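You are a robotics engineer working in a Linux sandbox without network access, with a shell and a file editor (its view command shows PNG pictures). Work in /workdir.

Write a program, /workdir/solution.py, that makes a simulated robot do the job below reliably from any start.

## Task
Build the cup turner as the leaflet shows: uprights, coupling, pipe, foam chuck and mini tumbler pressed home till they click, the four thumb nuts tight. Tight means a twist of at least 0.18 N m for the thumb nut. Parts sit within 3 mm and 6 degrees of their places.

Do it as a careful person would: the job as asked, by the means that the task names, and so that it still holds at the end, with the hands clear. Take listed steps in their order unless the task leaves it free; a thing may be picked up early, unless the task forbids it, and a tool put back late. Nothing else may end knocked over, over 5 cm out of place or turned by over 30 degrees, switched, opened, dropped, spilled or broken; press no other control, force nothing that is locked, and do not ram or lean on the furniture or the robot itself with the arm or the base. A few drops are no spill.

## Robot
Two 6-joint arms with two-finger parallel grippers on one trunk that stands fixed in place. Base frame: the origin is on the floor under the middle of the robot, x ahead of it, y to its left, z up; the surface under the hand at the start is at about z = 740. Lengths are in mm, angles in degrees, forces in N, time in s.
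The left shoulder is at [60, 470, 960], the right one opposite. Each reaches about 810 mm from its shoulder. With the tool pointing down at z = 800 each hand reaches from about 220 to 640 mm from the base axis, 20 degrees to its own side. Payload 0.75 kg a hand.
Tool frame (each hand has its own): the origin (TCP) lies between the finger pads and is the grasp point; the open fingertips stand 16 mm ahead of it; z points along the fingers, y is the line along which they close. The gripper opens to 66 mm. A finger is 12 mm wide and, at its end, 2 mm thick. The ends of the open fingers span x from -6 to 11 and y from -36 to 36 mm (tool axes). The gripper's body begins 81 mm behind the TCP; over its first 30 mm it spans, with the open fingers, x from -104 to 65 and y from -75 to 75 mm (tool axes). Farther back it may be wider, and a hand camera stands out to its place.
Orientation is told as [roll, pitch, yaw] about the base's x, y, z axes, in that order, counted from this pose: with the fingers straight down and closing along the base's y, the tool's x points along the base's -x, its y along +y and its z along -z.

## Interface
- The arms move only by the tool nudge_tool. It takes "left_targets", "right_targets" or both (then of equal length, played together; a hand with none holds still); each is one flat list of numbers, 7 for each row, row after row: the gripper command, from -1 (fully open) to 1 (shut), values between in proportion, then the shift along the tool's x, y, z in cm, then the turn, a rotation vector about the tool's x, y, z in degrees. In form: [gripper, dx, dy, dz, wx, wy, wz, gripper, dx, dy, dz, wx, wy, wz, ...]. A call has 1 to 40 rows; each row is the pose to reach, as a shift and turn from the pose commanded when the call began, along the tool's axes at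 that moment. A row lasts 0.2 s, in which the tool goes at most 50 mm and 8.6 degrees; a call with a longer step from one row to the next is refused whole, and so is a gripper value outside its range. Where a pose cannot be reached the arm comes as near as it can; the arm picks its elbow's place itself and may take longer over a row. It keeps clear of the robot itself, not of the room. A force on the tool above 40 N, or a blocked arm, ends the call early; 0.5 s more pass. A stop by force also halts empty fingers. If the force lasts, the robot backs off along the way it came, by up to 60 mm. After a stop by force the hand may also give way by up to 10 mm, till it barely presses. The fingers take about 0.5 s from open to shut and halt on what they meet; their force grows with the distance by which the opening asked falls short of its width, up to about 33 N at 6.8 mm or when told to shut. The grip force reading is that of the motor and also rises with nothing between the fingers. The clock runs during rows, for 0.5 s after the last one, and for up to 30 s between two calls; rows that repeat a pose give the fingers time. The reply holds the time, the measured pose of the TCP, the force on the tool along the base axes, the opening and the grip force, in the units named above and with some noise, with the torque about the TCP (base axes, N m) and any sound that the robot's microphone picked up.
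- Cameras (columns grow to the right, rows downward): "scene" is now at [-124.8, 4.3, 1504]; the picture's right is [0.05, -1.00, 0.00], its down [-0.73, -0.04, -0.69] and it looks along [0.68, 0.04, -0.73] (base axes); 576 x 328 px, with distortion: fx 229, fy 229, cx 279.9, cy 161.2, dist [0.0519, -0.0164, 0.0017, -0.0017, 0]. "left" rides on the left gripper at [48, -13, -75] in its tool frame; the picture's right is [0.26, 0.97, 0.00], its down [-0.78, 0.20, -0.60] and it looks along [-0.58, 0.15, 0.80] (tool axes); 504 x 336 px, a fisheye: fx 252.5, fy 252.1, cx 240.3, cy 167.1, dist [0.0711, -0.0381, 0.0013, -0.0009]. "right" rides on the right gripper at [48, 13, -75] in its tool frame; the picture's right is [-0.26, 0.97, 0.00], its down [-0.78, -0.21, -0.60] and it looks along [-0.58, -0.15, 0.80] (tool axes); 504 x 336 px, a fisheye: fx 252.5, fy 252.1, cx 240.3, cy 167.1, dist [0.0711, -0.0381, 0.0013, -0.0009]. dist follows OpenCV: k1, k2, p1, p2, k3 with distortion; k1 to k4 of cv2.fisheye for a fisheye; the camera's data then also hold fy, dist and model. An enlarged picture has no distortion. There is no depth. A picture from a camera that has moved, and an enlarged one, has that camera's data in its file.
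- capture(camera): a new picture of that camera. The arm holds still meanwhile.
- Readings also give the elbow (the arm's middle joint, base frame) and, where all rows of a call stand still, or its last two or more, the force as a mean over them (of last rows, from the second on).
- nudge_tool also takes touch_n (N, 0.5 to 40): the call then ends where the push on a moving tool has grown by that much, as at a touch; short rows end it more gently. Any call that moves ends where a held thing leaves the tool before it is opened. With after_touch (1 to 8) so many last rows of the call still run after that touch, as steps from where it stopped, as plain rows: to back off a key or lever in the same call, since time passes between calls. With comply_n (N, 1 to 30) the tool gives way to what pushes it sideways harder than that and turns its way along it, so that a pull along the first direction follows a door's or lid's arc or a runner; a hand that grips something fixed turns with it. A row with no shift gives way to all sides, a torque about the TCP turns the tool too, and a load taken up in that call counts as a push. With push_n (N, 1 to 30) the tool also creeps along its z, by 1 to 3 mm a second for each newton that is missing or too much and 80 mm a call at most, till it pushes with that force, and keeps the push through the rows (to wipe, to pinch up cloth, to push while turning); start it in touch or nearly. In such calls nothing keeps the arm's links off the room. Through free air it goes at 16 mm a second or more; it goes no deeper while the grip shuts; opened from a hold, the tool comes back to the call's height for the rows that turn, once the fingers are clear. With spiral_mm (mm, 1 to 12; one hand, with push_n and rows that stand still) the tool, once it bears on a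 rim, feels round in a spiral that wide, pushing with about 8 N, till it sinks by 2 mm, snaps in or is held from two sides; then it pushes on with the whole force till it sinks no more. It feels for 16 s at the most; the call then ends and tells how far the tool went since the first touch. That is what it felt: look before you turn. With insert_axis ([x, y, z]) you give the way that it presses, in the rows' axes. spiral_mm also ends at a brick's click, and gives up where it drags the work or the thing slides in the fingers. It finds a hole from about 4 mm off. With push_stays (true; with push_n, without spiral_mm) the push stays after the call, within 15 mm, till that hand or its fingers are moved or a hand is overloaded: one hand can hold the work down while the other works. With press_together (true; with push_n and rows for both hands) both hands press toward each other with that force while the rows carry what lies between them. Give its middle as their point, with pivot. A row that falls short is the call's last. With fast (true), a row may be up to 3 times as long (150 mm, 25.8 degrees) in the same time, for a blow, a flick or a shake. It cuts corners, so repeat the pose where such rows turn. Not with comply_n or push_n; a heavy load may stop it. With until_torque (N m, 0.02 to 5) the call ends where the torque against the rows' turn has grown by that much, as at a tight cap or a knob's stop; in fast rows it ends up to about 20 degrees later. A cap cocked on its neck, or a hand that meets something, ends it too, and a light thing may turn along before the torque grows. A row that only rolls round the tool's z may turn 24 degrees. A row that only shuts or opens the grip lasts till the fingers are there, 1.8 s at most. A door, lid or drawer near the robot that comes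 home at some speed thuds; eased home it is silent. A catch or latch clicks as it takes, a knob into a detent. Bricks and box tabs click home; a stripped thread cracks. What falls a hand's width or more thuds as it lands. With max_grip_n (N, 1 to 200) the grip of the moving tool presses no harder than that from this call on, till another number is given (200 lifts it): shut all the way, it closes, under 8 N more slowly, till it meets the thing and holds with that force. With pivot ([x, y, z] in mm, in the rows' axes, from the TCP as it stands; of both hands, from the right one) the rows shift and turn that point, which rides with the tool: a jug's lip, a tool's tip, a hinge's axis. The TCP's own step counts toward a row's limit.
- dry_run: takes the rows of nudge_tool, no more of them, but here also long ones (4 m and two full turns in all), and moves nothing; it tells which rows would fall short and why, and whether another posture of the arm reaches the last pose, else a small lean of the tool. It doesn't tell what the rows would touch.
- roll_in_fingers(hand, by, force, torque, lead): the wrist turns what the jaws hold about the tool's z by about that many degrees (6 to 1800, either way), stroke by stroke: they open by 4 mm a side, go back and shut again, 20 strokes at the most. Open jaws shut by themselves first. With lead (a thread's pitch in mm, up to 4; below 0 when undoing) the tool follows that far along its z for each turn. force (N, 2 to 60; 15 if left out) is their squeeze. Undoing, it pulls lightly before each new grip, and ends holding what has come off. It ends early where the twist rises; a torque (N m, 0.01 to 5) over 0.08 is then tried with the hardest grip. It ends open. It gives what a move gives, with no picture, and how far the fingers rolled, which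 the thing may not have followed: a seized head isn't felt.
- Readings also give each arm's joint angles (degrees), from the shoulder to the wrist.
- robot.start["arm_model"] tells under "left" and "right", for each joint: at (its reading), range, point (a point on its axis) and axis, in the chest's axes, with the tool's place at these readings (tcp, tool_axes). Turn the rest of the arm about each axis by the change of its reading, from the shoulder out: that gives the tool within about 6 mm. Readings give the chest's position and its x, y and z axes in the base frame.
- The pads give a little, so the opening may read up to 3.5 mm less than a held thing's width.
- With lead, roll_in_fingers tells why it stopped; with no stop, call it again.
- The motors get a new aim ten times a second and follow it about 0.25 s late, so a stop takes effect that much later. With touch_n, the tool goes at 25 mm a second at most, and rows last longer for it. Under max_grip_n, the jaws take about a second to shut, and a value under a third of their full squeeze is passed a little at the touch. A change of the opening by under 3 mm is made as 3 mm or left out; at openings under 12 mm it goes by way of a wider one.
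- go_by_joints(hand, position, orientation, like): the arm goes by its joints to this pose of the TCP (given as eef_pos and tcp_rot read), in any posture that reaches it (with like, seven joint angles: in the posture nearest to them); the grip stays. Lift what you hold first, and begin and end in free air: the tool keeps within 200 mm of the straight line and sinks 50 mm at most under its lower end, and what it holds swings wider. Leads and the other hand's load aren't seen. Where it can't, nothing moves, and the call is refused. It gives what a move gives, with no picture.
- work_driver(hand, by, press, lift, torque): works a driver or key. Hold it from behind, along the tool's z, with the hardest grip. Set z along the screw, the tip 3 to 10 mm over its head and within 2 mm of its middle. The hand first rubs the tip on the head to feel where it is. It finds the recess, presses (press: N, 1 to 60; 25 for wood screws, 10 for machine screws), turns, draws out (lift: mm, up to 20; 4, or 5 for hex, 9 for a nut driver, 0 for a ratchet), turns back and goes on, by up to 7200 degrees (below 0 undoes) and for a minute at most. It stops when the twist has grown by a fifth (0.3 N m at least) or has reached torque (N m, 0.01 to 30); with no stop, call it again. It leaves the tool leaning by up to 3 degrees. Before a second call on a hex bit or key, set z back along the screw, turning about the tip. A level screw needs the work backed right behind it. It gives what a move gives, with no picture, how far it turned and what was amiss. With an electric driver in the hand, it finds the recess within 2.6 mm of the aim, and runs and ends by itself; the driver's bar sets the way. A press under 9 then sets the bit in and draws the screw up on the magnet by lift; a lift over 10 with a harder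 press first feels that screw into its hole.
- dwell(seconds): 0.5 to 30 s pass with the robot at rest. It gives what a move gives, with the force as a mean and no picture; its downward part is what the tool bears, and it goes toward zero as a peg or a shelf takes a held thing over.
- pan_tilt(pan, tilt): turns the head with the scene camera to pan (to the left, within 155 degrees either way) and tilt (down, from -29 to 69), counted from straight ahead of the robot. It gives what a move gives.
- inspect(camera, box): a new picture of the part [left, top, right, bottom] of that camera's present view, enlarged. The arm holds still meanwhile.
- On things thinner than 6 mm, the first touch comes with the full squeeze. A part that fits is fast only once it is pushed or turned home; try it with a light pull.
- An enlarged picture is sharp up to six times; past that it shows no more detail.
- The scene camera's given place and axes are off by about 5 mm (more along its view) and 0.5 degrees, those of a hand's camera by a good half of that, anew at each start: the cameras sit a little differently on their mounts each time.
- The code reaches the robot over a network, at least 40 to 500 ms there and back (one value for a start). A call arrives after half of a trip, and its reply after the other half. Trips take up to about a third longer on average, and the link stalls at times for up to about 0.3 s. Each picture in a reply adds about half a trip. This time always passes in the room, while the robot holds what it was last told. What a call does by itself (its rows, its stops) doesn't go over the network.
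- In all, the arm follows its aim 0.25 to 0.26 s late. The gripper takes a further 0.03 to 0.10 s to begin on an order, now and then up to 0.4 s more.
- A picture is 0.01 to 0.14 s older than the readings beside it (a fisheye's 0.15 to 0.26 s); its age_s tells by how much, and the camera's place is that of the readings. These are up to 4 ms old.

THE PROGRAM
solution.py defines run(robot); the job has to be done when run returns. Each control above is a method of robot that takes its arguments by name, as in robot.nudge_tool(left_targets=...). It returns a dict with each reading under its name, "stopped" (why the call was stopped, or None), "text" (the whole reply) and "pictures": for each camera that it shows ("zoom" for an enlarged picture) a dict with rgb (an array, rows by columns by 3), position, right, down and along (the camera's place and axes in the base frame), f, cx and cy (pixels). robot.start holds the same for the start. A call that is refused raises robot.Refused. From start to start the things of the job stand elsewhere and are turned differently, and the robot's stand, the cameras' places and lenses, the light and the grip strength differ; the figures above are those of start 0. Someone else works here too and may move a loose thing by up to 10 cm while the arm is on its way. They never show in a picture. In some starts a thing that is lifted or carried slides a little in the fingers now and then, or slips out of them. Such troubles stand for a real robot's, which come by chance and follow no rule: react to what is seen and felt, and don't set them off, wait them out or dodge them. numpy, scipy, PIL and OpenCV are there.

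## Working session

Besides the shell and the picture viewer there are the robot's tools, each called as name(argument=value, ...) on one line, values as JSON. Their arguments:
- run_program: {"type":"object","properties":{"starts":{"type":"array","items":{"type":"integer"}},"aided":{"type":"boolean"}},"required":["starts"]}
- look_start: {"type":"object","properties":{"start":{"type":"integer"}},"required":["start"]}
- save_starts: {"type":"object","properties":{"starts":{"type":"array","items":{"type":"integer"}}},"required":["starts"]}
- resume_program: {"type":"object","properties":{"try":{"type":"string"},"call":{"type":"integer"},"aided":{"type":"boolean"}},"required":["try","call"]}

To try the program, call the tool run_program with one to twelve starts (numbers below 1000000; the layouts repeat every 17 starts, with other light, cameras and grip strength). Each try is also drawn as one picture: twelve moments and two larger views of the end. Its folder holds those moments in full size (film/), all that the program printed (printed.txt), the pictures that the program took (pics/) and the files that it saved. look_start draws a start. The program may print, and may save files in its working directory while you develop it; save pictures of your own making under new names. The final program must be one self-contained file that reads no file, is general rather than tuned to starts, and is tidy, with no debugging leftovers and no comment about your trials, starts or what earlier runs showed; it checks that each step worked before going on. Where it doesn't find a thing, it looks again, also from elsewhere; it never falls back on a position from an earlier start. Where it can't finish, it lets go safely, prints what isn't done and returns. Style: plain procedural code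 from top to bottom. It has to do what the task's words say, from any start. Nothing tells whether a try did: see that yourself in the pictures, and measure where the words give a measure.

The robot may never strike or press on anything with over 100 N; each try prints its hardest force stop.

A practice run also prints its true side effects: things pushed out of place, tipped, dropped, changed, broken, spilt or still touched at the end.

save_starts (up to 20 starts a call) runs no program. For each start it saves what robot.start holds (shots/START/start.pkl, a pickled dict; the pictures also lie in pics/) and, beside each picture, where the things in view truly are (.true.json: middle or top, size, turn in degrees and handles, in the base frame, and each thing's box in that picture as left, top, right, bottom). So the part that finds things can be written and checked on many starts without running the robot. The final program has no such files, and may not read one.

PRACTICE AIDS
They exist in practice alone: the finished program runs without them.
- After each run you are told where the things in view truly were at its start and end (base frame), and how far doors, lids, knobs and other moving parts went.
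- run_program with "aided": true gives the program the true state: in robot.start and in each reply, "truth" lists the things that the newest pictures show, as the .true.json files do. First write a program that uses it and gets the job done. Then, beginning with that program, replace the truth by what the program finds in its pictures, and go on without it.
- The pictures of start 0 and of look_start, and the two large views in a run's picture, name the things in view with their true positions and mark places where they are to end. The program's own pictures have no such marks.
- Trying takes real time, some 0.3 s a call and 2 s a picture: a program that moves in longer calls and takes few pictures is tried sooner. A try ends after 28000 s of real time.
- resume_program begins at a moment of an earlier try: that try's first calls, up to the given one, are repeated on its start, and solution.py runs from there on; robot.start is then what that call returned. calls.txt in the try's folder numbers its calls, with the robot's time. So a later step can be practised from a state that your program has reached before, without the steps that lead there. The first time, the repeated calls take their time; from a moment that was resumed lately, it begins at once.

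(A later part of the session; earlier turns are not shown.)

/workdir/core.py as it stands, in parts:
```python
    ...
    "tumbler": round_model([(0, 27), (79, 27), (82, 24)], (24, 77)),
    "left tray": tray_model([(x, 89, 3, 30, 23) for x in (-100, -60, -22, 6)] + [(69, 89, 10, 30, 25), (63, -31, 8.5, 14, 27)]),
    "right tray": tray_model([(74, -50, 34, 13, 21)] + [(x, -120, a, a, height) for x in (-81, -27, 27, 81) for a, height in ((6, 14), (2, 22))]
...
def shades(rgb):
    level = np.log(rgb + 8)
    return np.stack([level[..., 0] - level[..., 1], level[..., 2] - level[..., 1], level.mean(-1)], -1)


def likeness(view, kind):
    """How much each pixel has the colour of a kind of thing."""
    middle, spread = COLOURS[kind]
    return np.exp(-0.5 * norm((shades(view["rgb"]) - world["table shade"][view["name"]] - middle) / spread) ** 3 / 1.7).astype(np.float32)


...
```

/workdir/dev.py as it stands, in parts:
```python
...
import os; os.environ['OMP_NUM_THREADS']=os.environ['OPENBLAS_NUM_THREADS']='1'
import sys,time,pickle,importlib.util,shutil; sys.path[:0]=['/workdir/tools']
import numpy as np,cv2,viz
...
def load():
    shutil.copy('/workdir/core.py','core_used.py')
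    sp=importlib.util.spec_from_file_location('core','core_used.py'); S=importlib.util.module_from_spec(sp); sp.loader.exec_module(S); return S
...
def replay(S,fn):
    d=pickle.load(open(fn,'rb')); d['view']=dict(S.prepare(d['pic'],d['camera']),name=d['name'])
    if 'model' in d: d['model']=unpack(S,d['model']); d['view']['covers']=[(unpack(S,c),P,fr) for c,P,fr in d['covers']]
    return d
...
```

View /tmp/m.jpg

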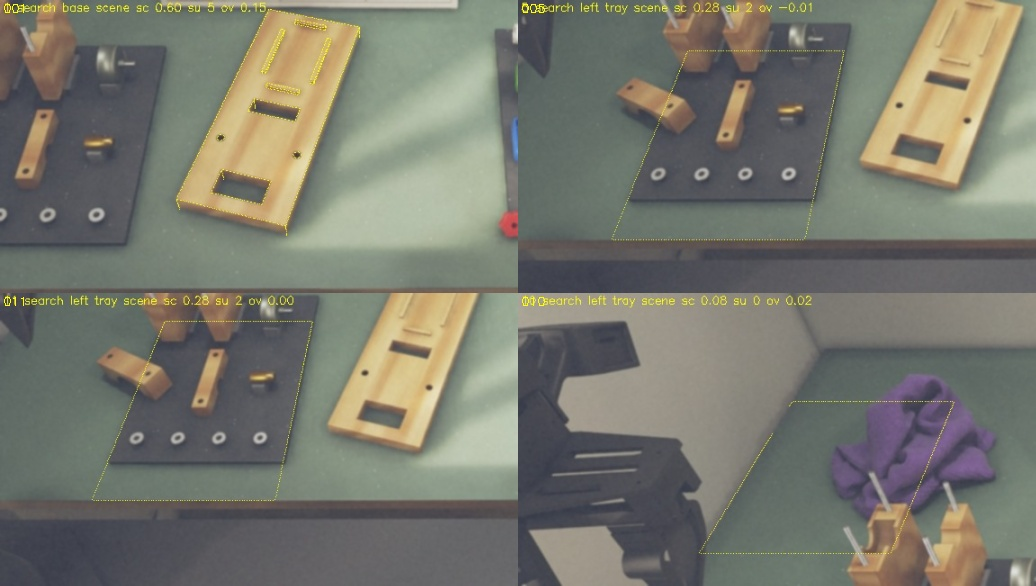

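```bash
cd /workdir; cat > /tmp/t1.py <<'E'
import sys; sys.path.insert(0,'/workdir'); import dev,numpy as np,cv2
import os; os.chdir('/tmp')
S=dev.load()
d=dev.replay(S,'/workdir/runs/043_start60/ov/005.pkl')
S.world.update(d['world']); S.arms.update(d['arms'])
print(S.world['table shade'],S.world['front'])
v=d['view']; sh=S.shades(v['rgb']); print(sh.shape)
np.set_printoptions(precision=2)
for n,(c,r) in dict(tray=(280,200),tray2=(290,160),table=(60,200),table2=(350,230),sun=(520,220),base=(450,150),floor=(200,310)).items():
    print(n,v['rgb'][r-3:r+3,c-3:c+3].reshape(-1,3).mean(0),sh[r-3:r+3,c-3:c+3].reshape(-1,3).mean(0)-S.world['table shade']['scene'])
cv2.imwrite('/tmp/a.png',np.hstack([v['rgb'][...,::-1].astype(np.uint8),np.dstack([S.likeness(v,'left tray')*255]*3).astype(np.uint8)]))
E
python3 /tmp/t1.py; cat src/d_vision.py; python3 tools/mont.py /tmp/m.jpg 2 0.9 runs/043_start60/pics/005_scene.png runs/043_start60/pics/00[678]_zoom.png; ls shots | wc -l; ls tools
```

```text
{'scene': array([-0.1, -0.1,  4.9], dtype=float32)} 242.0
(326, 576, 3)
tray [61.24 62.3  67.26] [ 0.1   0.21 -0.61]
tray2 [63.57 64.99 68.91] [ 0.1   0.2  -0.57]
table [75.41 86.72 79.24] [-0.01  0.06 -0.39]
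table2 [ 97.65 109.77  95.11] [ 0.01  0.01 -0.19]
sun [162.98 175.07 149.92] [ 0.05 -0.    0.26]
base [206.35 183.41 122.91] [ 0.23 -0.23  0.29]
floor [52.48 53.34 60.11] [ 0.11  0.25 -0.73]


# ---------------------------------------------------------------- fitting models to pictures

def camera_pose(picture):
    axes = np.array([picture["right"], picture["down"], picture["along"]], float).T
    return pose(Rotation.from_matrix(axes).as_matrix(), picture["position"])


def prepare(picture, camera):
    """A view: an enlarged picture with its slopes and thinned edges. The soft rims of shadows are played down."""
    smooth = cv2.GaussianBlur(picture["rgb"].astype(np.float32), (0, 0), 1.1)
    level = smooth - 0.8 * cv2.GaussianBlur(smooth, (0, 0), 3.0)
    scale = 1 / (8 * np.sqrt(120 * (cv2.blur(cv2.blur(smooth.mean(2), (21, 21)), (21, 21)) + 20)))[..., None]
    gx, gy = cv2.Sobel(level, -1, 1, 0) * scale, cv2.Sobel(level, -1, 0, 1) * scale
    xx, xy, yy = (cv2.GaussianBlur((a * b).sum(2), (0, 0), 0.7) for a, b in ((gx, gx), (gx, gy), (gy, gy)))
    strength = np.sqrt(np.hypot(xx - yy, 2 * xy))
    grain = max(float(np.median(np.sqrt(xx + yy))), 0.0015)
    twice = np.arctan2(2 * xy, xx - yy)
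    u, v = np.meshgrid(np.arange(level.shape[1], dtype=np.float32), np.arange(level.shape[0], dtype=np.float32))
    du, dv = np.cos(twice / 2), np.sin(twice / 2)
    ridge = np.all([strength >= cv2.remap(strength, u + s * du, v + s * dv, cv2.INTER_LINEAR) for s in SIDES], 0)
    weight = ridge * strength ** 2 / (strength ** 2 + (3 * grain) ** 2)
    return dict(rgb=smooth, f=picture["f"], centre=np.array([picture["cx"], picture["cy"]]), camera=camera,
                size=np.array(level.shape[1::-1]), slopes=(gx, gy), grain=grain, blurred={}, covers=(),
                edges=np.dstack([weight * np.cos(twice), weight * np.sin(twice)]).astype(np.float32))


def project(view, points):
    local = apply(inverse(view["camera"]), points)
    return local[..., :2] / np.maximum(local[..., 2:], 1) * view["f"] + view["centre"]


def in_picture(view, pixels):
    return np.all((pixels > 3) & (pixels < view["size"] - 4), -1)


def sample(image, pixels):
    pixels = pixels.astype(np.float32)
    return cv2.remap(image, pixels[..., 0], pixels[..., 1], cv2.INTER_LINEAR, borderMode=cv2.BORDER_REPLICATE)


def visible_edges(view, model, T, limit=800):
    """Indices of the model's edge points that show when it has pose T; the view's covers are (model, pose, fringe)."""
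    eye = view["camera"][:3, 3]
    way = apply(inverse(T), eye) - model["points"]
    outline = (way * model["left"]).sum(1) * (way * model["right"]).sum(1) < 0
    k = np.flatnonzero(model["sharp"] | outline)
    k = k[in_picture(view, project(view, apply(T, model["points"][k])))]
    k = k[np.linspace(0, len(k) - 1, min(len(k), limit)).astype(int)]
    for cover, place, fringe in [*view["covers"], (model, T, -0.3)]:
        k = k[~hidden_by(cover, place, apply(T, model["points"][k]), eye, fringe)]
    return k


def edge_normals(view, model, T, k):
    """Edge points, their pixels, the edges' normals there and the share of the picture's edges that each stands for."""
    points = apply(T, model["points"][k])
    pixels = project(view, points)
    along = project(view, points + model["along"][k] @ T[:3, :3].T) - pixels
    length = norm(along) * model["length"][k]
    return points, pixels, unit(along)[:, ::-1] * [1, -1], length / length.sum()


def nearest_edges(view, pixels, normals, spread):
    """For each pixel, how far along its normal the likeliest edge of the picture lies, and how clear that is."""
    steps = np.arange(-np.ceil(2.5 * spread) - 1, np.ceil(2.5 * spread) + 1.1)
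    line = pixels[:, None] + steps[:, None] * normals[:, None]
    gx, gy = (sum(sample(g, line + side * normals[:, None, ::-1] * [1, -1]) for side in (-2, 0, 2)) / 3 for g in view["slopes"])
    nx, ny = normals.T[:, :, None, None].astype(np.float32)
    across, lengthwise = norm(gx * nx + gy * ny), norm(gx * ny - gy * nx)
    before, here, after = across[:, :-2], across[:, 1:-1], across[:, 2:]
    place = steps[1:-1] + np.clip(0.5 * (before - after) / np.minimum(before + after - 2 * here, -1e-9), -0.5, 0.5)
    strength = np.maximum(here - 2 * lengthwise[:, 1:-1], 0) * (here >= before) * (here > after)
    appeal = np.sqrt(strength) * np.exp(-0.5 * (place / spread) ** 2)
    best = np.arange(len(pixels)), appeal.argmax(1)
    return place[best], strength[best] ** 2 / (strength[best] ** 2 + (2.5 * view["grain"]) ** 2)


def pixel_rates(view, points, normals, pivot):
    """How far edge points move along their normals in the picture for each component of a step."""
    local = apply(inverse(view["camera"]), points)
    depth = local[:, 2:]
    rate = np.c_[normals, -(normals * local[:, :2]).sum(1, keepdims=True) / depth] * view["f"] / depth
    rate = rate @ view["camera"][:3, :3].T
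    return np.c_[rate, np.radians(np.cross(points - pivot, rate))]


def doubt_of(shifts, turns, axes=np.eye(4)):
    """The covariance of a step, from its spreads along and about a frame's axes."""
    R = np.kron(np.eye(2), axes[:3, :3])
    return R @ np.diag(np.r_[np.ones(3) * shifts, np.ones(3) * turns] ** 2) @ R.T


def edge_evidence(view, model, T, k, spread):
    """For the edge points k: their rates, their gaps to the picture's edges, how clear those are, and their shares."""
    points, pixels, normals, share = edge_normals(view, model, T, k)
    return pixel_rates(view, points, normals, apply(T, model["middle"])), *nearest_edges(view, pixels, normals, spread), share


def refine(views, model, guess, doubt, start=None, spreads=(5, 3, 2, 1.3, 1, 1)):
    """Fits the model's edges in one view or more. doubt is the covariance of a step from the guess, about the model's middle."""
    T = guess if start is None else start
    prior = np.linalg.inv(doubt)
    for n, spread in enumerate(spreads):
        if n % 3 == 0:
            shown = [(view, k) for view in views for k in [visible_edges(view, model, T)] if len(k) >= 12]
        if not shown:
            return dict(pose=guess, score=0.0, doubt=doubt, surprise=0.0)
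        rates, gap, clarity, share = (np.concatenate(column) for column in zip(*[edge_evidence(view, model, T, k, spread) for view, k in shown]))
        so_far, step = step_between(guess, T, model["middle"]), np.zeros(6)
        for _ in range(3):
            weight = 60 * share * clarity / (1 + ((gap - rates @ step) / (0.6 * spread)) ** 2) ** 2 / (0.6 * spread) ** 2
            evidence = rates.T @ (rates * weight[:, None])
            step = np.linalg.solve(evidence + prior, rates.T @ (weight * gap) - prior @ so_far)
        T = moved(T, apply(T, model["middle"]), step)
    agreement = clarity * np.exp(-0.5 * ((gap - rates @ step) / 0.9) ** 2)
    return dict(pose=T, score=float(share @ agreement) / len(shown), doubt=np.linalg.inv(evidence + prior),
                surprise=float((so_far + step) @ prior @ (so_far + step)))


def best_shifts(view, model, T, reach, count=2, blur=2.0):
    """Scores and poses near T, shifted across the line of sight by up to reach mm, at which the edges agree best."""
    k = visible_edges(view, model, T, 220)
    if len(k) < 12:
        return []
    _, pixels, normals, share = edge_normals(view, model, T, k)
    if blur not in view["blurred"]:
        view["blurred"][blur] = cv2.GaussianBlur(view["edges"], (0, 0), blur)[::2, ::2] * blur * 2.5
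    per_mm = view["f"] / apply(inverse(view["camera"]) @ T, model["middle"])[2]
    half = int(np.clip(reach * per_mm / 2, 1, 70)) + 1
    field = np.pad(view["blurred"][blur], ((half, half), (half, half), (0, 0)))
    windows = np.lib.stride_tricks.sliding_window_view(field, (2 * half + 1, 2 * half + 1), (0, 1))
    u, v = np.round(pixels / 2).astype(int).T
    twice = np.c_[normals[:, 0] ** 2 - normals[:, 1] ** 2, 2 * normals[:, 0] * normals[:, 1]]
    score = np.tensordot((twice * share[:, None]).astype(np.float32), windows[v, u], 2)
    rows, columns = np.nonzero(score >= cv2.dilate(score, np.ones((5, 5), np.uint8)))
    best = np.argsort(-score[rows, columns])[:count]
    return [(score[row, column], shift(view["camera"][:3, :2] @ [column - half, row - half] * 2 / per_mm) @ T)
            for row, column in zip(rows[best], columns[best])]
17
__pycache__
col.py
crop.py
dyn.py
dyn2.py
dyn3.py
ed.py
fake.py
fing.py
fitdim.py
fitdim2.py
fitscene.py
fitup.py
kin1.py
kin2.py
kin3.py
kin4.py
kin5.py
m1.py
m2.py
m3.py
mk.sh
mont.py
pm.py
s1.py
stiff.py
viz.py
```

View /tmp/m.jpg

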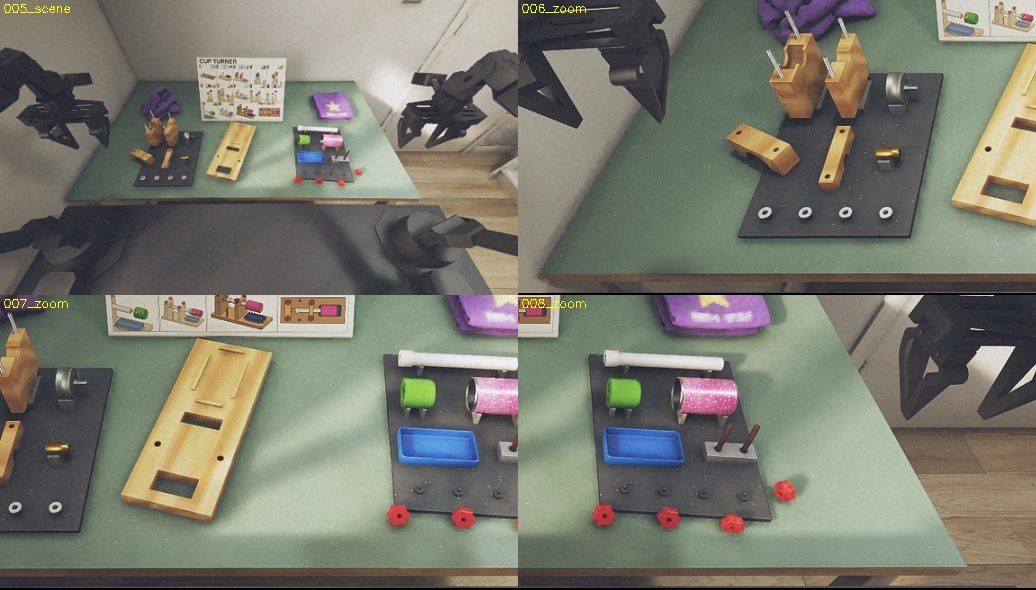

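```bash
cd /workdir; grep -nE "PRINT|heard|=== SEAT|station|set_aside|press_home" runs/043_start58/log.txt | cut -c1-220 | head -90
```

```text
97:[57 108s] === SEAT 0 cord peg
98:[57 108s] station [402.   16.  739.6] base [523.   -8.5 739.6] 62
104:[68 181s] station [402.   16.  739.6] base [402.6  -9.5 739.6] -54
110:[80 202s] station [400.6  15.1 739.6] base [400.6  15.1 739.6] -90
140:[108 251s] === SEAT 1 cord peg
141:[108 251s] station [400.   15.1 739.6] base [400.   15.1 739.6] -90
165:[130 289s] === SEAT 2 drip pan
166:[130 289s] station [400.4  14.6 739.6] base [400.4  14.6 739.6] -90
192:[148 322s] === SEAT 3 motor upright
193:[148 322s] station [400.5  15.4 739.6] base [400.5  15.4 739.6] -90
201:[156 346s] PRINT Setback: the move was stopped: stopped in row 6 (left hand): the held thing left the tool; the commanded pose is now the measured one.
205:[166 354s] station [400.5  15.4 739.6] base [400.5  15.4 739.6] -90
248:[204 442s]   >> nudge_tool None ['heard: snap']
252:[207 447s] === SEAT 4 pipe upright
253:[207 447s] station [401.3  14.2 739.6] base [401.3  14.2 739.6] -90
278:[232 489s]   >> nudge_tool None ['heard: snap']
282:[235 494s] === SEAT 5 motor
283:[235 494s] station [400.8  14.4 739.6] base [400.8  14.4 739.6] -90
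308:[256 529s] === SEAT 6 motor clamp
309:[256 529s] station [401.   14.3 739.6] base [401.   14.3 739.6] -90
343:[285 579s] === SEAT 7 washer
344:[285 579s] station [400.1  13.7 739.6] base [400.1  13.7 739.6] -91
368:[303 610s] === SEAT 8 washer
369:[303 610s] station [400.7  15.3 739.6] base [400.7  15.3 739.6] -90
399:[326 647s] === SEAT 9 thumb nut
400:[326 647s] station [401.1  13.9 739.6] base [401.1  13.9 739.6] -90
460:[398 831s] PRINT Setback: the base is not where it was.
470:[410 850s] === SEAT 10 thumb nut
471:[410 850s] station [405.8  17.1 739.6] base [405.8  17.1 739.6] -90
535:[485 1042s] === SEAT 11 coupling
536:[485 1042s] station [406.2  18.4 739.6] base [406.2  18.4 739.6] -91
565:[514 1099s]   >> nudge_tool None ['heard: snap']
569:[518 1106s] === SEAT 12 pipe
570:[518 1106s] station [406.6  18.6 739.6] base [406.6  18.6 739.6] -91
592:[550 1166s]   >> nudge_tool None ['heard: snap']
596:[554 1172s] === SEAT 13 pipe clamp
597:[554 1172s] station [406.6  19.2 739.6] base [406.6  19.2 739.6] -91
632:[583 1226s] === SEAT 14 washer
633:[583 1226s] station [406.   19.2 739.6] base [406.   19.2 739.6] -91
659:[606 1266s] === SEAT 15 washer
660:[606 1266s] station [406.1  18.7 739.6] base [406.1  18.7 739.6] -91
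688:[629 1304s] === SEAT 16 thumb nut
689:[629 1304s] station [402.  -68.  739.6] base [406.4  18.  739.6] -91
695:[643 1333s] station [407.4 -62.1 739.6] base [407.4 -62.1 739.6] -89
749:[707 1488s] PRINT Setback: the base is not where it was.
760:[720 1514s] === SEAT 17 thumb nut
761:[720 1514s] station [402.  -68.  739.6] base [437.2 -86.8 739.6] -27
768:[733 1543s] PRINT Setback: the move was stopped: stopped in row 12 (left hand): the force on the tool passed its limit at 43 N (the readings are from after the stop); the commanded pose is now the measured one.
769:[738 1551s] station [402.  -68.  739.6] base [373.9 -42.6 739.6] -67
772:[740 1557s] PRINT Setback: the base is not where it was.
782:[770 1635s] station [402.  -68.  739.6] base [403.8 -33.5 739.6] -42
788:[777 1650s] PRINT Setback: the move was stopped: stopped in row 6 (left hand): the force on the tool passed its limit at 46 N (the readings are from after the stop); the commanded pose is now the measured one.
789:[782 1661s] station [402.  -68.  739.6] base [362.2 -53.  739.6] -61
792:[784 1667s] PRINT Setback: the base is not where it was.
793:[784 1667s] PRINT FAILED seat 17 thumb nut it failed 4 times
795:[786 1672s] === SEAT 18 foam chuck
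796:[786 1672s] PRINT Setback: the base was not found.
806:[816 1744s] station [402.  -68.  739.6] base [403.4 -31.9 739.6] -43
813:[824 1761s] PRINT Setback: the move was stopped: stopped in row 6 (left hand): the force on the tool passed its limit at 46 N (the readings are from after the stop); the commanded pose is now the measured one.
814:[829 1772s] station [402.  -68.  739.6] base [362.5 -51.2 739.6] -61
817:[831 1778s] PRINT Setback: the base is not where it was.
827:[861 1854s] station [402.  -68.  739.6] base [402.6 -30.6 739.6] -43
833:[870 1872s] PRINT Setback: the move was stopped: stopped in row 6 (left hand): the force on the tool passed its limit at 49 N (the readings are from after the stop); the commanded pose is now the measured one.
834:[870 1872s] PRINT FAILED seat 18 foam chuck it failed 4 times
836:[874 1877s] === SEAT 19 tumbler
837:[874 1877s] station [402.  -68.  739.6] base [361.6 -49.1 739.6] -61
840:[876 1879s] PRINT Setback: the base is not where it was.
850:[906 1958s] station [402.  -68.  739.6] base [402.3 -29.8 739.6] -43
857:[913 1973s] PRINT Setback: the move was stopped: stopped in row 6 (left hand): the force on the tool passed its limit at 53 N (the readings are from after the stop); the commanded pose is now the measured one.
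858:[918 1984s] station [402.  -68.  739.6] base [361.3 -51.9 739.6] -62
861:[920 1990s] PRINT Setback: the base is not where it was.
871:[950 2072s] station [402.  -68.  739.6] base [402.1 -31.1 739.6] -43
874:[952 2077s] PRINT Setback: the base is not where it was.
875:[952 2077s] PRINT FAILED seat 19 tumbler it failed 4 times
```

```bash
cd /workdir; cat src/k_base.py
```

```text
# ---------------------------------------------------------------- moving the base to where both hands reach it

# Distances from a shoulder that are easy and just possible for fitting a part, and the cost of handing it over.
REACHES = {"thumb nut": (535, 570, 1), "washer": (550, 615, 20), "cord peg": (570, 720, 3), "pipe": (570, 700, 3)}
SLIDING_COST = 5.0
BASE_RIM = np.array([(x, y, 5.0) for x in np.linspace(-160, 160, 23) for y in np.linspace(-65, 65, 9) if abs(x) == 160 or abs(y) == 65])


def on_table(x, y, angle):
    x, y, angle = np.broadcast_arrays(x, y, angle)
    return pose(spin(Z, angle), np.stack([x, y, np.full(x.shape, world["table"])], -1))


def crowding(places):
    """How much the base would be in the way of other things at each of some places; loose parts matter less than the rest,
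    but need room for the fingers. Its pan end had better not stand out over the table's edge."""
    things, rim = standing_things(the("base"), *mounted()), apply(places, BASE_RIM)
    fixed = [thing for thing in things if thing["kind"] in ("leaflet", *TRAYS)]
    zones = ((4, 12, fixed), (1, 12, things), (0.3, 40, standing_things(the("base"), *mounted(), *fixed)))
    return (sum(weight * (room - gaps(rim, 0, some, room, False).min(-1)) for weight, room, some in zones)
            + np.maximum(TRUNK_FRONT - 5 - rim[..., 0].min(-1), 0) + 0.03 * np.maximum(world["front"] - apply(places, 160 * X)[..., 0], 0))


def reach_cost(seat, places):
    """How awkward a seat is to reach with the base at each of some places, for the hand beside the part's tray or the other one."""
    kind = seat["kind"]
    easy, farthest, handover = REACHES.get(kind, (560, 680, 20))
    costs = []
    for hand in HANDS:
        away = norm((apply(places @ seat["place"], MODELS[kind]["middle"] * (kind != "pipe" or hand == "right")) - SHOULDERS[hand])[:, :2])
        costs.append(7 * (np.maximum(away - easy, 0) / (farthest - easy)) ** 2 + 20 * (away > farthest)
                     + handover * all(kind != stocked for stocked, _ in TRAYS[hand + " tray"]))
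    shunned = [20 * (norm(places[:, :2, 3] - spot) < 20) for spot in seat["shunned"]]
    return np.min(costs, 0) + np.sum(shunned, 0)


def station(seats):
    """Where the base is best for the first of the seats still to fill, given that sliding it is an effort too.
    It stands across the robot, with its motor end on the left."""
    x, y = np.array(list(itertools.product(world["front"] + np.arange(62, 140, 8), np.arange(-200, 300, 6)))).T
    places = np.r_[[the("base")["pose"]], on_table(x, y, -90)]
    crowded = crowding(places)
    drawbacks = 0.1 * crowded + 20 * (crowded > 35)
    drawbacks[0] = min(drawbacks[0], 0.3) + 50 * (abs(wrapped(heading(places[0]) + 90)) > 8 or places[0, 0, 3] < world["front"] + 50)
    total = np.zeros(len(places))
    for seat in reversed(seats):
        total = reach_cost(seat, places) + drawbacks + 0.002 * places[:, 0, 3] + np.minimum(total, total.min() + SLIDING_COST)
    return places[np.argmin(total + SLIDING_COST * (np.arange(len(places)) > 0))]


def base_route(goal):
    """Places that lead the base to its goal: it slides, turns where there is room, and slides again."""
    start = the("base")["pose"]
    angle = wrapped(heading(goal) - heading(start))
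    ends = np.array([[*start[:2, 3], heading(start)], [*goal[:2, 3], heading(start)]])
    routes = []
    for by in (angle, angle - 360 * np.sign(angle)):
        last = ends[1] + [0, 0, by]
        routes.append([ends[0], last])
        for x, y in itertools.product(goal[0, 3] + np.arange(0, 151, 50), goal[1, 3] + np.arange(-90, 91, 30)):
            routes.append([ends[0], [x, y, ends[0, 2]], [x, y, last[2]], last])
    paths = [np.vstack([np.linspace(a, b, int(norm(np.subtract(b, a) * [1, 1, 2]) / 12) + 2) for a, b in itertools.pairwise(route)]) for route in routes]
    stretch = [np.maximum(np.min([norm(path[:, :2] - shoulder[:2]) for shoulder in SHOULDERS.values()], 0) - 510, 0) for path in paths]
    costs = [len(path) + crowding(on_table(*path.T)).sum() + beyond[1:] @ np.abs(np.diff(path[:, 2])) / 400 for path, beyond in zip(paths, stretch)]
    return on_table(*paths[np.argmin(costs)].T)


def base_grips():
    """Grips on the walls of the base's mortises, on the uprights that stand in it and on the clamps that are screwed to them."""
    nuts = sum(part["kind"] == "thumb nut" for part in mounted())
    fast = ["motor upright", "pipe upright"] + ["motor clamp", "pipe clamp"][:nuts // 2]
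    return GRIPS["base"] + [dict(grip, tool=part["on base"] @ grip["tool"]) for part in mounted() if part["kind"] in fast
                            for grip in GRIPS[part["kind"]] if grip["firm"]]


def reachable_count(hand, tools):
    """How many of the tool poses, from the first on, an arm can pass through in one go."""
    q = joints_for(hand, tools)
    fine = (joint_room(q) > 2) & np.r_[True, np.abs(np.diff(q, axis=0)).max(1) < 25]
    fine &= arm_gaps(hand, q, 40, standing_things(the("base"), *mounted()), None, 6).min(1) > 3
    return np.argmin(np.r_[fine, False])


def move_base(seats):
    """Brings the base to its station, grip by grip. While it is light it is carried, later it is slid."""
    base = the("base")
    lift = shift(0, 0, 15 if len(mounted()) < 4 else 2)
    if base["lost"]:
        raise Setback("the base was not found")
    for _ in range(10):
        put(base, level(base["pose"]))
        goal = station(seats)
        if norm(step_between(base["pose"], goal, np.zeros(3)) * [1, 1, 1, 2, 2, 2]) < 7:
            return
        for hand in HANDS:
            put_away(hand)
        route, grips, options = base_route(goal), base_grips(), []
        tools = np.array([grip["tool"] for grip in grips])
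        for hand in HANDS:
            costs = tool_costs(hand, base["pose"] @ tools, grips, np.zeros(3), standing_things(base))
            options += [(cost + grip["cost"] - 30 * reachable_count(hand, lift @ route @ grip["tool"]) / len(route), hand, grip)
                        for cost, grip in zip(costs, grips) if np.isfinite(cost)]
        if not options:
            return
        _, hand, grip = min(options, key=lambda option: option[0])
        make_room(hand)
        take(hand, base, grip, base["pose"] @ grip["tool"], np.zeros(3))
        if arms[hand]["held"]:
            tools = route @ inverse(base["in hand"])
            tools = tools[:max(reachable_count(hand, lift @ tools), 1)]
            glide(hand, lift @ tool_pose(hand), 40, False)
            follow(hand, np.vstack([joints(hand), joints_for(hand, lift @ tools[1:])]), 100, False)
            glide(hand, tools[-1], 30, False)
            let_go(hand)
            look_at(hand, base)
    raise Setback("the base could not be brought within reach")
```

```bash
cd /workdir; sed -n 400,470p runs/043_start58/log.txt | cut -c1-200; echo ...; sed -n 688,770p runs/043_start58/log.txt | cut -c1-200
```

```text
[326 647s] station [401.1  13.9 739.6] base [401.1  13.9 739.6] -90
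[326 647s] PLAN thumb nut right w 27  here tcp [ 396.3 -242.   774.2] z [0.22, -0.08, -0.97] x [-0.95, 0.19, -0.23] 2.4s
[329 658s]   #201 thumb nut right sc 0.79 su 2 [-0.3  0.9  0.2  1.1 -2.1  1.1] TRUE ([402.0, -237.0, 757.0], -40.0, 0) [ 395.9 -241.7  757. ] 0.7s
[329 658s]   #202 search thumb nut right sc 0.80 su 1 ov 0.86 [ 396.  -241.7  757. ] up [0.01, -0.01, 1.0] 9.9s
[332 673s]   settle 3 [-0.2 -0.1  0.9 -0.3  0.3  0.1]
[336 679s]   settle 3 [ 0.2 -0.1  0.8  0.   0.2 -0.2]
[337 680s]   shut tcp [ 395.4 -241.1  775.2] F [-0.7 -0.3 -0.1] M [0.03, -0.05, 0.01] w 25.7 g 33.3
[338 682s] PLAN thumb nut right w 27  stop tcp [347.4 -53.7 787.8] z [0.26, -0.0, -0.97] x [-0.97, -0.0, -0.26] 1.9s
[340 686s]   #203 thumb nut right sc 0.70 su 0 [ 0.6 -0.1 -0.   0.   0.1  0.3] TRUE ([353.0, -53.0, 794.0], -29.0, 0) [348.9 -56.7 794.3] 0.4s
[340 686s]   held seen True [-0.1 -0.1  0.9 -0.1 -0.1 -0.3]
[342 690s]   settle 2 [ 0.6  1.1 -0.  -0.2  0.2 -0.2]
[345 695s] PLAN thumb nut left w 27  here tcp [342.  -52.6 785.4] z [0.26, -0.0, -0.97] x [0.97, -0.0, 0.26] 1.8s
[348 707s]   #204 thumb nut left sc 0.83 su 3 [-1.3 -1.4 -1.7 -0.2  0.5 -0.1] TRUE ([352.0, -49.0, 769.0], -30.0, 0) [346.9 -54.  767.9] 0.4s
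[350 711s]   settle 2 [-0.4  0.8  0.3  0.3  0.2  0.3]
[352 714s]   settle 1 [ 0.7 -0.6  0.  -0.1  0.1 -0.1]
[353 715s]   shut tcp [342.2 -54.1 784.2] F [-2.6  6.  -0. ] M [-0.11, -0.04, 0.0] w 25.7 g 33.0
[354 717s] PLAN thumb nut left w 27  stop tcp [372.4 335.2 763.4] z [0.13, 0.22, -0.97] x [0.48, 0.84, 0.26] 2.7s
[356 726s]   #205 thumb nut left sc 0.62 su 1 [ 0.  -0.2  0.9  0.5 -0.1  0.2] TRUE ([377.0, 343.0, 773.0], 30.0, 0) [376.8 337.6 773.3] 0.3s
[356 726s]   held seen True [ 11.3   0.2   2.1 -45.6  -0.3 173.9]
[357 728s]   settle 1 [-0.6  0.4  0.2 -0.1 -0.  -0.1]
[360 733s] PLAN thumb nut left w 27 firm here tcp [376.6 340.1 758.7] z [0.01, -0.0, -1.0] x [-1.0, 0.0, -0.01] 0.5s
[362 739s]   #206 thumb nut left sc 0.55 su 0 [ 0.8  0.7  0.6  0.2 -0.1 -0.1] TRUE ([377.0, 345.0, 748.0], 30.0, 0) [377.4 340.8 748.2] 0.2s
[363 741s]   settle 1 [ 1.1  0.8  0.9 -0.  -0.2  0.1]
[364 743s]   settle 0 [ 0.2 -0.2 -0.7 -0.   0.1 -0.2]
[365 744s]   shut tcp [377.6 341.3 758.7] F [ 0.8 -0.5 -0.4] M [0.02, 0.07, -0.01] w 26.1 g 32.9
[366 746s] PLAN thumb nut left w 27 firm seat tcp [442.2 138.7 904.6] z [-0.0, -0.0, -1.0] x [-0.87, -0.49, 0.0] 0.7s
[368 750s]   #207 base+ left sc 0.51 su 1 [-0.2  1.1  0.5 -0.1  0.1  0.2] 0.9s
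[368 750s]   #208 thumb nut left sc 0.52 su 1 [0.4 0.4 0.4 0.2 0.1 0.1] TRUE ([444.0, 144.0, 917.0], 60.0, 1) [441.9 139.  917.2] 0.4s
[368 750s]   #209 thumb nut left sc 0.52 su 1 [0.4 0.4 0.4 0.2 0.1 0.1] TRUE ([444.0, 144.0, 917.0], 60.0, 1) [441.9 139.  917.2] 0.6s
[368 750s]   held seen True [ -0.3   0.2  -1.1  -0.2  -0.1 -60.1]
[371 757s]   settle 2 [ 0.3  0.1 -1.2  0.1  0.1  0.1]
[372 757s]   #210 base+ left sc 0.47 su 0 [-0.2  0.1  0.6 -0.1 -0.  -0.2] 0.8s
[372 757s]   #211 thumb nut left sc 0.49 su 0 [ 0.   0.  -0.1  0.1  0.  -0. ] TRUE ([444.0, 145.0, 904.0], 60.0, 0) [441.8 140.1 903.8] 0.4s
[372 757s]   #212 thumb nut left sc 0.49 su 0 [ 0.   0.  -0.1  0.1 -0.  -0. ] TRUE ([444.0, 145.0, 904.0], 60.0, 0) [441.8 140.1 903.8] 0.6s
[372 757s]   held seen True [ -0.4   0.2  -1.   -0.2  -0.3 -60.1]
[373 760s]   push n2 f0 miss [-0.1  0.4 -1.1  0.1 -0.1  0.1] tcp [441.2 139.8 907.7] F [ 3.7 -3.3  0.3]
[374 762s]   push n2 f0 miss [ 0.2  0.2  1.5 -0.1 -0.2  0.1] tcp [441.5 139.7 904.2] F [ 1.8 -0.8  7.2]
[375 763s]   work_in left 5.5 tcp [441.2 139.6 904.3] F [ 1.9 -1.8 -1.8] M [0.0, 0.06, -0.01] w 26.1 g 33.2
[376 764s]   roll 20 False j5 -53.5 dq -0.3 twist -0.05 w 26.1 [441.1 139.6 904.3]
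[377 767s]   roll 204 False j5 149.5 dq -0.7 twist -0.02 w 26.1 [440.5 139.5 903.6]
[378 771s]   regrip z 903.3 want 904.8
[379 775s]   roll 299 False j5 148.4 dq -0.7 twist -0.02 w 26.1 [440.5 140.4 902.7]
[380 779s]   regrip z 903.6 want 904.8
[381 782s]   roll 300 False j5 148.7 dq -0.6 twist -0.02 w 26.1 [440.9 141.4 902.9]
[382 786s]   regrip z 903.7 want 904.8
[383 790s]   roll 300 False j5 148.1 dq -1.1 twist -0.02 w 26.1 [441.  141.3 903.9]
[384 794s]   regrip z 904.1 want 904.8
[385 799s]   roll 300 False j5 148.3 dq -1.0 twist -0.02 w 26.1 [441.3 141.6 904.3]
[386 802s]   regrip z 904.6 want 904.8
[387 806s]   roll 300 False j5 148.3 dq -0.7 twist -0.06 w 26.1 [441.9 141.9 905.1]
[388 810s]   regrip z 904.5 want 904.8
[389 814s]   roll 300 False j5 148.3 dq -0.7 twist -0.01 w 26.1 [441.5 142.  905.1]
[390 818s]   regrip z 905.3 want 904.8
[391 821s]   >> nudge_tool stopped in row 10 (left hand): the torque grew by the amount asked; the commanded pose is now the measured one ['stopped in row 10 (left hand): the torque grew by the amount
[392 822s]   roll 300 True j5 -8.7 dq -0.8 twist 0.13 w 26.1 [442.5 142.4 904.7]
[393 824s]   regrip z 906.5 want 904.8
[394 826s]   roll 10 False j5 -120.2 dq -2.3 twist -0.23 w 26.1 [443.5 141.2 907.2]
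[395 828s]   roll 10 False j5 -110.7 dq -2.8 twist -0.35 w 26.1 [443.4 141.1 907.3]
[398 831s]   #213 base+ left sc 0.38 su 6 [ 3.6  2.4 -0.2  0.1 -0.3  0.4] 0.8s
[398 831s]   #214 base+ left sc 0.40 su 1 [ 4.   2.4 -0.   0.1 -0.3  0.6] 1.0s
[398 831s] PRINT Setback: the base is not where it was.
[402 838s]   #215 left tray scene sc 0.89 su 1 [ 1.2 -0.3 -0.2 -0.1  0.  -0.1] 0.4s
[403 838s]   #216 right tray scene sc 0.83 su 1 [-1.1 -0.3 -0.2  0.1  0.  -0.1] 0.4s
[407 838s]   #217 search base scene sc 0.49 su 0 ov 0.25 [404.4  17.1 818.4] up [-0.0, -0.0, 1.0] 3.1s
[408 838s]   #218 search base scene sc 0.51 su 0 ov 0.26 [404.1  17.1 818.7] up [-0.0, -0.0, 1.0] 2.9s
[410 850s]   #219 base+ left sc 0.41 su 1 [ 1.6 -0.2 -0.2  0.1 -0.1  0.1] 0.7s
[410 850s]   #220 base+ left sc 0.42 su 0 [ 1.7 -0.3 -0.5  0.2 -0.1  0.1] 0.9s
[410 850s]   #221 thumb nut left sc 0.71 su 3 [  0.8  -0.4  -0.6   0.1   0.3 -22.5] TRUE ([447.0, 147.0, 888.0], 38.0, 0) [445.6 141.8 887.8] 0.6s
[410 850s]   look_in_seat True 0.71 [ -0.4  -0.7  -0.    0.2  -0.1 -22.5]
[410 850s] SAVED 10 real 1115 cpu 217 {'real_nudge_tool': 726, 'n_nudge_tool': 296, 'real_pan_tilt': 1, 'n_pan_tilt': 1, 'real_capture': 1, 'n_capture': 1, 'real_inspect': 156, 'n_inspect': 112}
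[410 850s] === SEAT 10 thumb nut
...
[629 1304s] === SEAT 16 thumb nut
[629 1304s] station [402.  -68.  739.6] base [406.4  18.  739.6] -91
[631 1314s]   #294 base+ left sc 0.58 su 1 [-0.6  0.1 -0.  -0.2 -0.5  0.3] 1.0s
[632 1318s]   settle 1 [ 1.   0.7 -0.3 -0.1 -0.  -0. ]
[636 1323s]   settle 3 [ 0.3 -0.   0.7 -0.1  0.1  0.1]
[637 1324s]   shut tcp [404.3 143.6 885.8] F [-0.6  0.9 -0.5] M [-0.21, -0.17, 0.0] w 31.0 g 33.1
[643 1333s]   #295 base+ left sc 0.52 su 1 [-0.4 -2.4 -0.3  0.1 -0.2 -0.1] 0.7s
[643 1333s] station [407.4 -62.1 739.6] base [407.4 -62.1 739.6] -89
[643 1333s] PLAN thumb nut right w 27 firm here tcp [ 391.5 -378.5  766.8] z [-0.02, 0.0, -1.0] x [-0.84, -0.54, 0.02] 0.5s
[646 1344s]   #296 thumb nut right sc 0.70 su 1 [-1.1  2.2  0.9 -0.  -1.4  0.2] TRUE ([398.0, -372.0, 757.0], 3.0, 0) [ 390.2 -376.3  756.7] 0.7s
[646 1344s]   #297 search thumb nut right sc 0.70 su 1 ov 0.81 [ 390.2 -376.3  756.7] up [-0.0, 0.0, 1.0] 9.2s
[648 1357s]   settle 2 [ 0.4  0.3 -0.1 -0.   0.4 -0.1]
[651 1362s]   settle 2 [-0.7  0.1 -0.6 -0.1  0.1  0. ]
[652 1363s]   shut tcp [ 390.2 -376.1  767.1] F [1.6 0.  0.2] M [-0.07, 0.11, 0.01] w 26.1 g 33.8
[653 1365s] PLAN thumb nut right w 27 firm seat tcp [447.4 -54.2 890.7] z [0.0, -0.0, -1.0] x [0.01, -1.0, 0.0] 0.6s
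[655 1369s]   #298 base+ right sc 0.53 su 1 [ 0.4  1.9 -0.  -0.1  0.1  0.1] 0.8s
[655 1369s]   #299 thumb nut right sc 0.69 su 0 [ 0.1  0.4 -0.1  0.  -0.1 -0. ] TRUE ([450.0, -49.0, 907.0], 61.0, 0) [446.5 -53.3 907.2] 0.4s
[655 1369s]   held seen True [  -0.9   -0.1   -0.5    0.3    0.2 -180. ]
[657 1374s]   settle 1 [-0.3 -0.1  1.1  0.  -0.   0. ]
[658 1374s]   #300 base+ right sc 0.54 su 0 [ 0.3  0.2 -0.  -0.  -0.1 -0. ] 0.6s
[658 1374s]   #301 thumb nut right sc 0.66 su 0 [ 0.   0.  -0.  -0.  -0.1 -0. ] TRUE ([451.0, -48.0, 892.0], 61.0, 1) [447.5 -51.7 891.8] 0.3s
[658 1374s]   held seen True [  -0.9   -0.1   -0.4    0.3    0.4 -180. ]
[659 1377s]   push n2 f0 miss [-0.2  0.1 -0.8  0.   0.1  0. ] tcp [447.6 -52.6 896.5] F [3.8 5.5 1.4]
[660 1378s]   push n2 f0 miss [ 0.2 -0.3  0.9 -0.2 -0.2  0. ] tcp [447.9 -52.9 892.4] F [2.6 4.4 1.7]
[661 1379s]   push n2 f0 miss [ 0.2 -0.3  2.4  0.2 -0.2  0.1] tcp [447.9 -53.  890.3] F [ 4.   2.6 15.4]
[662 1380s]   work_in left 5.4 tcp [447.6 -53.2 890.6] F [5.9 6.6 6.3] M [-0.23, 0.33, 0.04] w 26.1 g 33.0
[663 1382s]   roll 20 False j5 -23.8 dq -0.4 twist -0.04 w 26.1 [446.4 -53.8 890.5]
[664 1385s]   roll 174 False j5 149.6 dq -0.8 twist -0.04 w 26.1 [447.4 -53.4 890. ]
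[665 1388s]   regrip z 891.5 want 890.4
[666 1392s]   roll 299 False j5 148.3 dq -0.8 twist -0.05 w 26.1 [446.5 -53.  890.7]
[669 1399s]   regrip z 891.7 want 890.4
[670 1403s]   roll 300 False j5 149.2 dq -0.8 twist -0.02 w 26.1 [446.9 -53.  890.9]
[671 1406s]   regrip z 891.7 want 890.4
[672 1411s]   roll 299 False j5 148.2 dq -0.9 twist 0.01 w 26.1 [445.4 -54.5 887.3]
[673 1415s]   regrip z 891.1 want 890.4
[674 1419s]   roll 300 False j5 148.3 dq -0.9 twist -0.05 w 26.1 [446.9 -53.2 890.5]
[675 1423s]   regrip z 891.4 want 890.4
[676 1427s]   roll 300 False j5 148.8 dq -0.7 twist -0.01 w 26.1 [447.  -53.6 890.1]
[677 1431s]   regrip z 891.4 want 890.4
[678 1435s]   roll 300 False j5 148.1 dq -0.9 twist -0.02 w 26.1 [447.  -53.  890.2]
[679 1439s]   regrip z 892.6 want 890.4
[680 1442s]   >> nudge_tool stopped in row 11 (right hand): the torque grew by the amount asked; the commanded pose is now the measured one ['stopped in row 11 (right hand): the torque grew by the amo
[681 1443s]   roll 300 True j5 24.6 dq -2.1 twist 0.02 w 26.1 [446.3 -53.9 892.5]
[684 1449s]   regrip z 888.5 want 890.4
[685 1451s]   roll 10 False j5 -148.8 dq -1.1 twist -0.24 w 26.1 [448.2 -52.4 889.6]
[686 1452s]   roll 9 False j5 -140.6 dq -1.4 twist -0.21 w 26.1 [447.7 -52.4 889.6]
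[687 1454s]   roll 10 False j5 -130.2 dq -1.0 twist -0.21 w 26.1 [447.1 -51.7 892. ]
[688 1455s]   roll 10 False j5 -120.3 dq -1.0 twist -0.24 w 26.1 [447.  -52.  893.4]
[689 1457s]   roll 9 False j5 -111.6 dq -1.1 twist -0.20 w 26.1 [447.5 -51.2 895. ]
[690 1458s]   roll 10 False j5 -101.3 dq -0.8 twist -0.14 w 26.1 [447.7 -51.  894.6]
[691 1460s]   roll 10 False j5 -91.5 dq -0.9 twist -0.21 w 26.1 [447.  -50.5 893.1]
[692 1461s]   roll 10 False j5 -81.6 dq -1.0 twist -0.21 w 26.1 [446.4 -50.6 891.1]
[693 1463s]   roll 10 False j5 -71.6 dq -1.0 twist -0.26 w 26.1 [445.2 -49.1 893.3]
[694 1467s]   roll 222 False j5 150.3 dq -0.6 twist -0.09 w 26.1 [449.6 -52.5 892.9]
[698 1476s]   regrip z 893.3 want 890.4
[699 1477s]   >> nudge_tool stopped in row 3 (right hand): the torque grew by the amount asked; the commanded pose is now the measured one ['stopped in row 3 (right hand): the torque grew by the amoun
[700 1478s]   roll 298 True j5 -147.1 dq -1.6 twist 0.08 w 26.1 [450.  -48.  894.8]
[703 1482s]   regrip z 889.7 want 890.4
[704 1484s]   roll 10 False j5 -140.7 dq -1.7 twist -0.35 w 26.1 [455.4 -46.5 890. ]
[707 1488s]   #302 base+ right sc 0.05 su 0 [ 0.5  0.2 -0.2 -0.1  0.   0.3] 0.8s
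[707 1488s]   #303 base+ right sc 0.04 su 0 [ 0.7  0.3 -0.1 -0.1  0.   0.5] 1.0s
[707 1488s] PRINT Setback: the base is not where it was.
[711 1498s]   #304 left tray scene sc 0.94 su 1 [ 1.   0.  -0.2 -0.1  0.  -0.1] 0.3s
[712 1498s]   #305 right tray scene sc 0.86 su 1 [-1.3 -0.3 -0.2  0.1  0.1 -0.1] 0.3s
[716 1498s]   #306 search base scene sc 0.42 su 1 ov 0.20 [435.7 -86.8 817.2] up [0.0, 0.0, 1.0] 2.1s
[717 1498s]   #307 search base scene sc 0.20 su 0 ov 0.20 [450.3 -94.3 818.4] up [0.0, 0.0, 1.0] 3.4s
[718 1498s]   #308 search base scene sc 0.44 su 1 ov 0.20 [435.9 -86.9 816.9] up [0.0, 0.0, 1.0] 3.4s
[720 1514s]   #309 base+ right sc 0.41 su 2 [ 0.6  0.2 -1.5 -0.1 -0.4  0. ] 0.8s
[720 1514s]   #310 base+ right sc 0.42 su 3 [ 0.7  0.4 -1.8 -0.2 -0.4  0. ] 1.0s
[720 1514s]   #311 thumb nut right sc 0.77 su 4 [  1.1   0.3  -0.6   0.4  -0.4 -23.3] TRUE ([452.0, -43.0, 873.0], 100.0, 1) [448.4 -47.  872.2] 0.5s
[720 1514s]   look_in_seat True 0.77 [  0.9   0.8  -0.    0.4  -0.2 -23.3]
[720 1514s] SAVED 17 real 2282 cpu 327 {'real_nudge_tool': 1710, 'n_nudge_tool': 559, 'real_pan_tilt': 1, 'n_pan_tilt': 1, 'real_capture': 1, 'n_capture': 1, 'real_inspect': 230, 'n_inspect': 159}
[720 1514s] === SEAT 17 thumb nut
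[720 1514s] station [402.  -68.  739.6] base [437.2 -86.8 739.6] -27
[723 1524s]   #312 base+ left sc 0.42 su 1 [-0.2  0.  -1.   0.  -0.2  0.1] 0.8s
[723 1524s]   #313 base+ left sc 0.42 su 1 [-0.2 -0.2 -0.4 -0.1 -0.3  0.1] 1.1s
[724 1528s]   settle 1 [ 1.  -1.  -0.2 -0.3  0.  -0. ]
[730 1536s]   settle 5 [ 0.2 -0.2  0.7  0.1  0.2  0. ]
[731 1538s]   shut tcp [326.3 -27.8 883.7] F [ 3.5 -6.9  3.7] M [0.2, 0.06, 0.01] w 30.7 g 33.0
[733 1543s]   >> nudge_tool stopped in row 12 (left hand): the force on the tool passed its limit at 43 N (the readings are from after the stop); the commanded pose is now the measured one ['stopped i
[733 1543s] PRINT Setback: the move was stopped: stopped in row 12 (left hand): the force on the tool passed its limit at 43 N (the readings are from after the stop); the commanded pose is now the mea
[738 1551s] station [402.  -68.  739.6] base [373.9 -42.6 739.6] -67
[740 1557s]   #314 base+ left sc 0.04 su 2 [ 0.3  3.  -0.5 -0.1  0.1 -0.8] 0.6s
```

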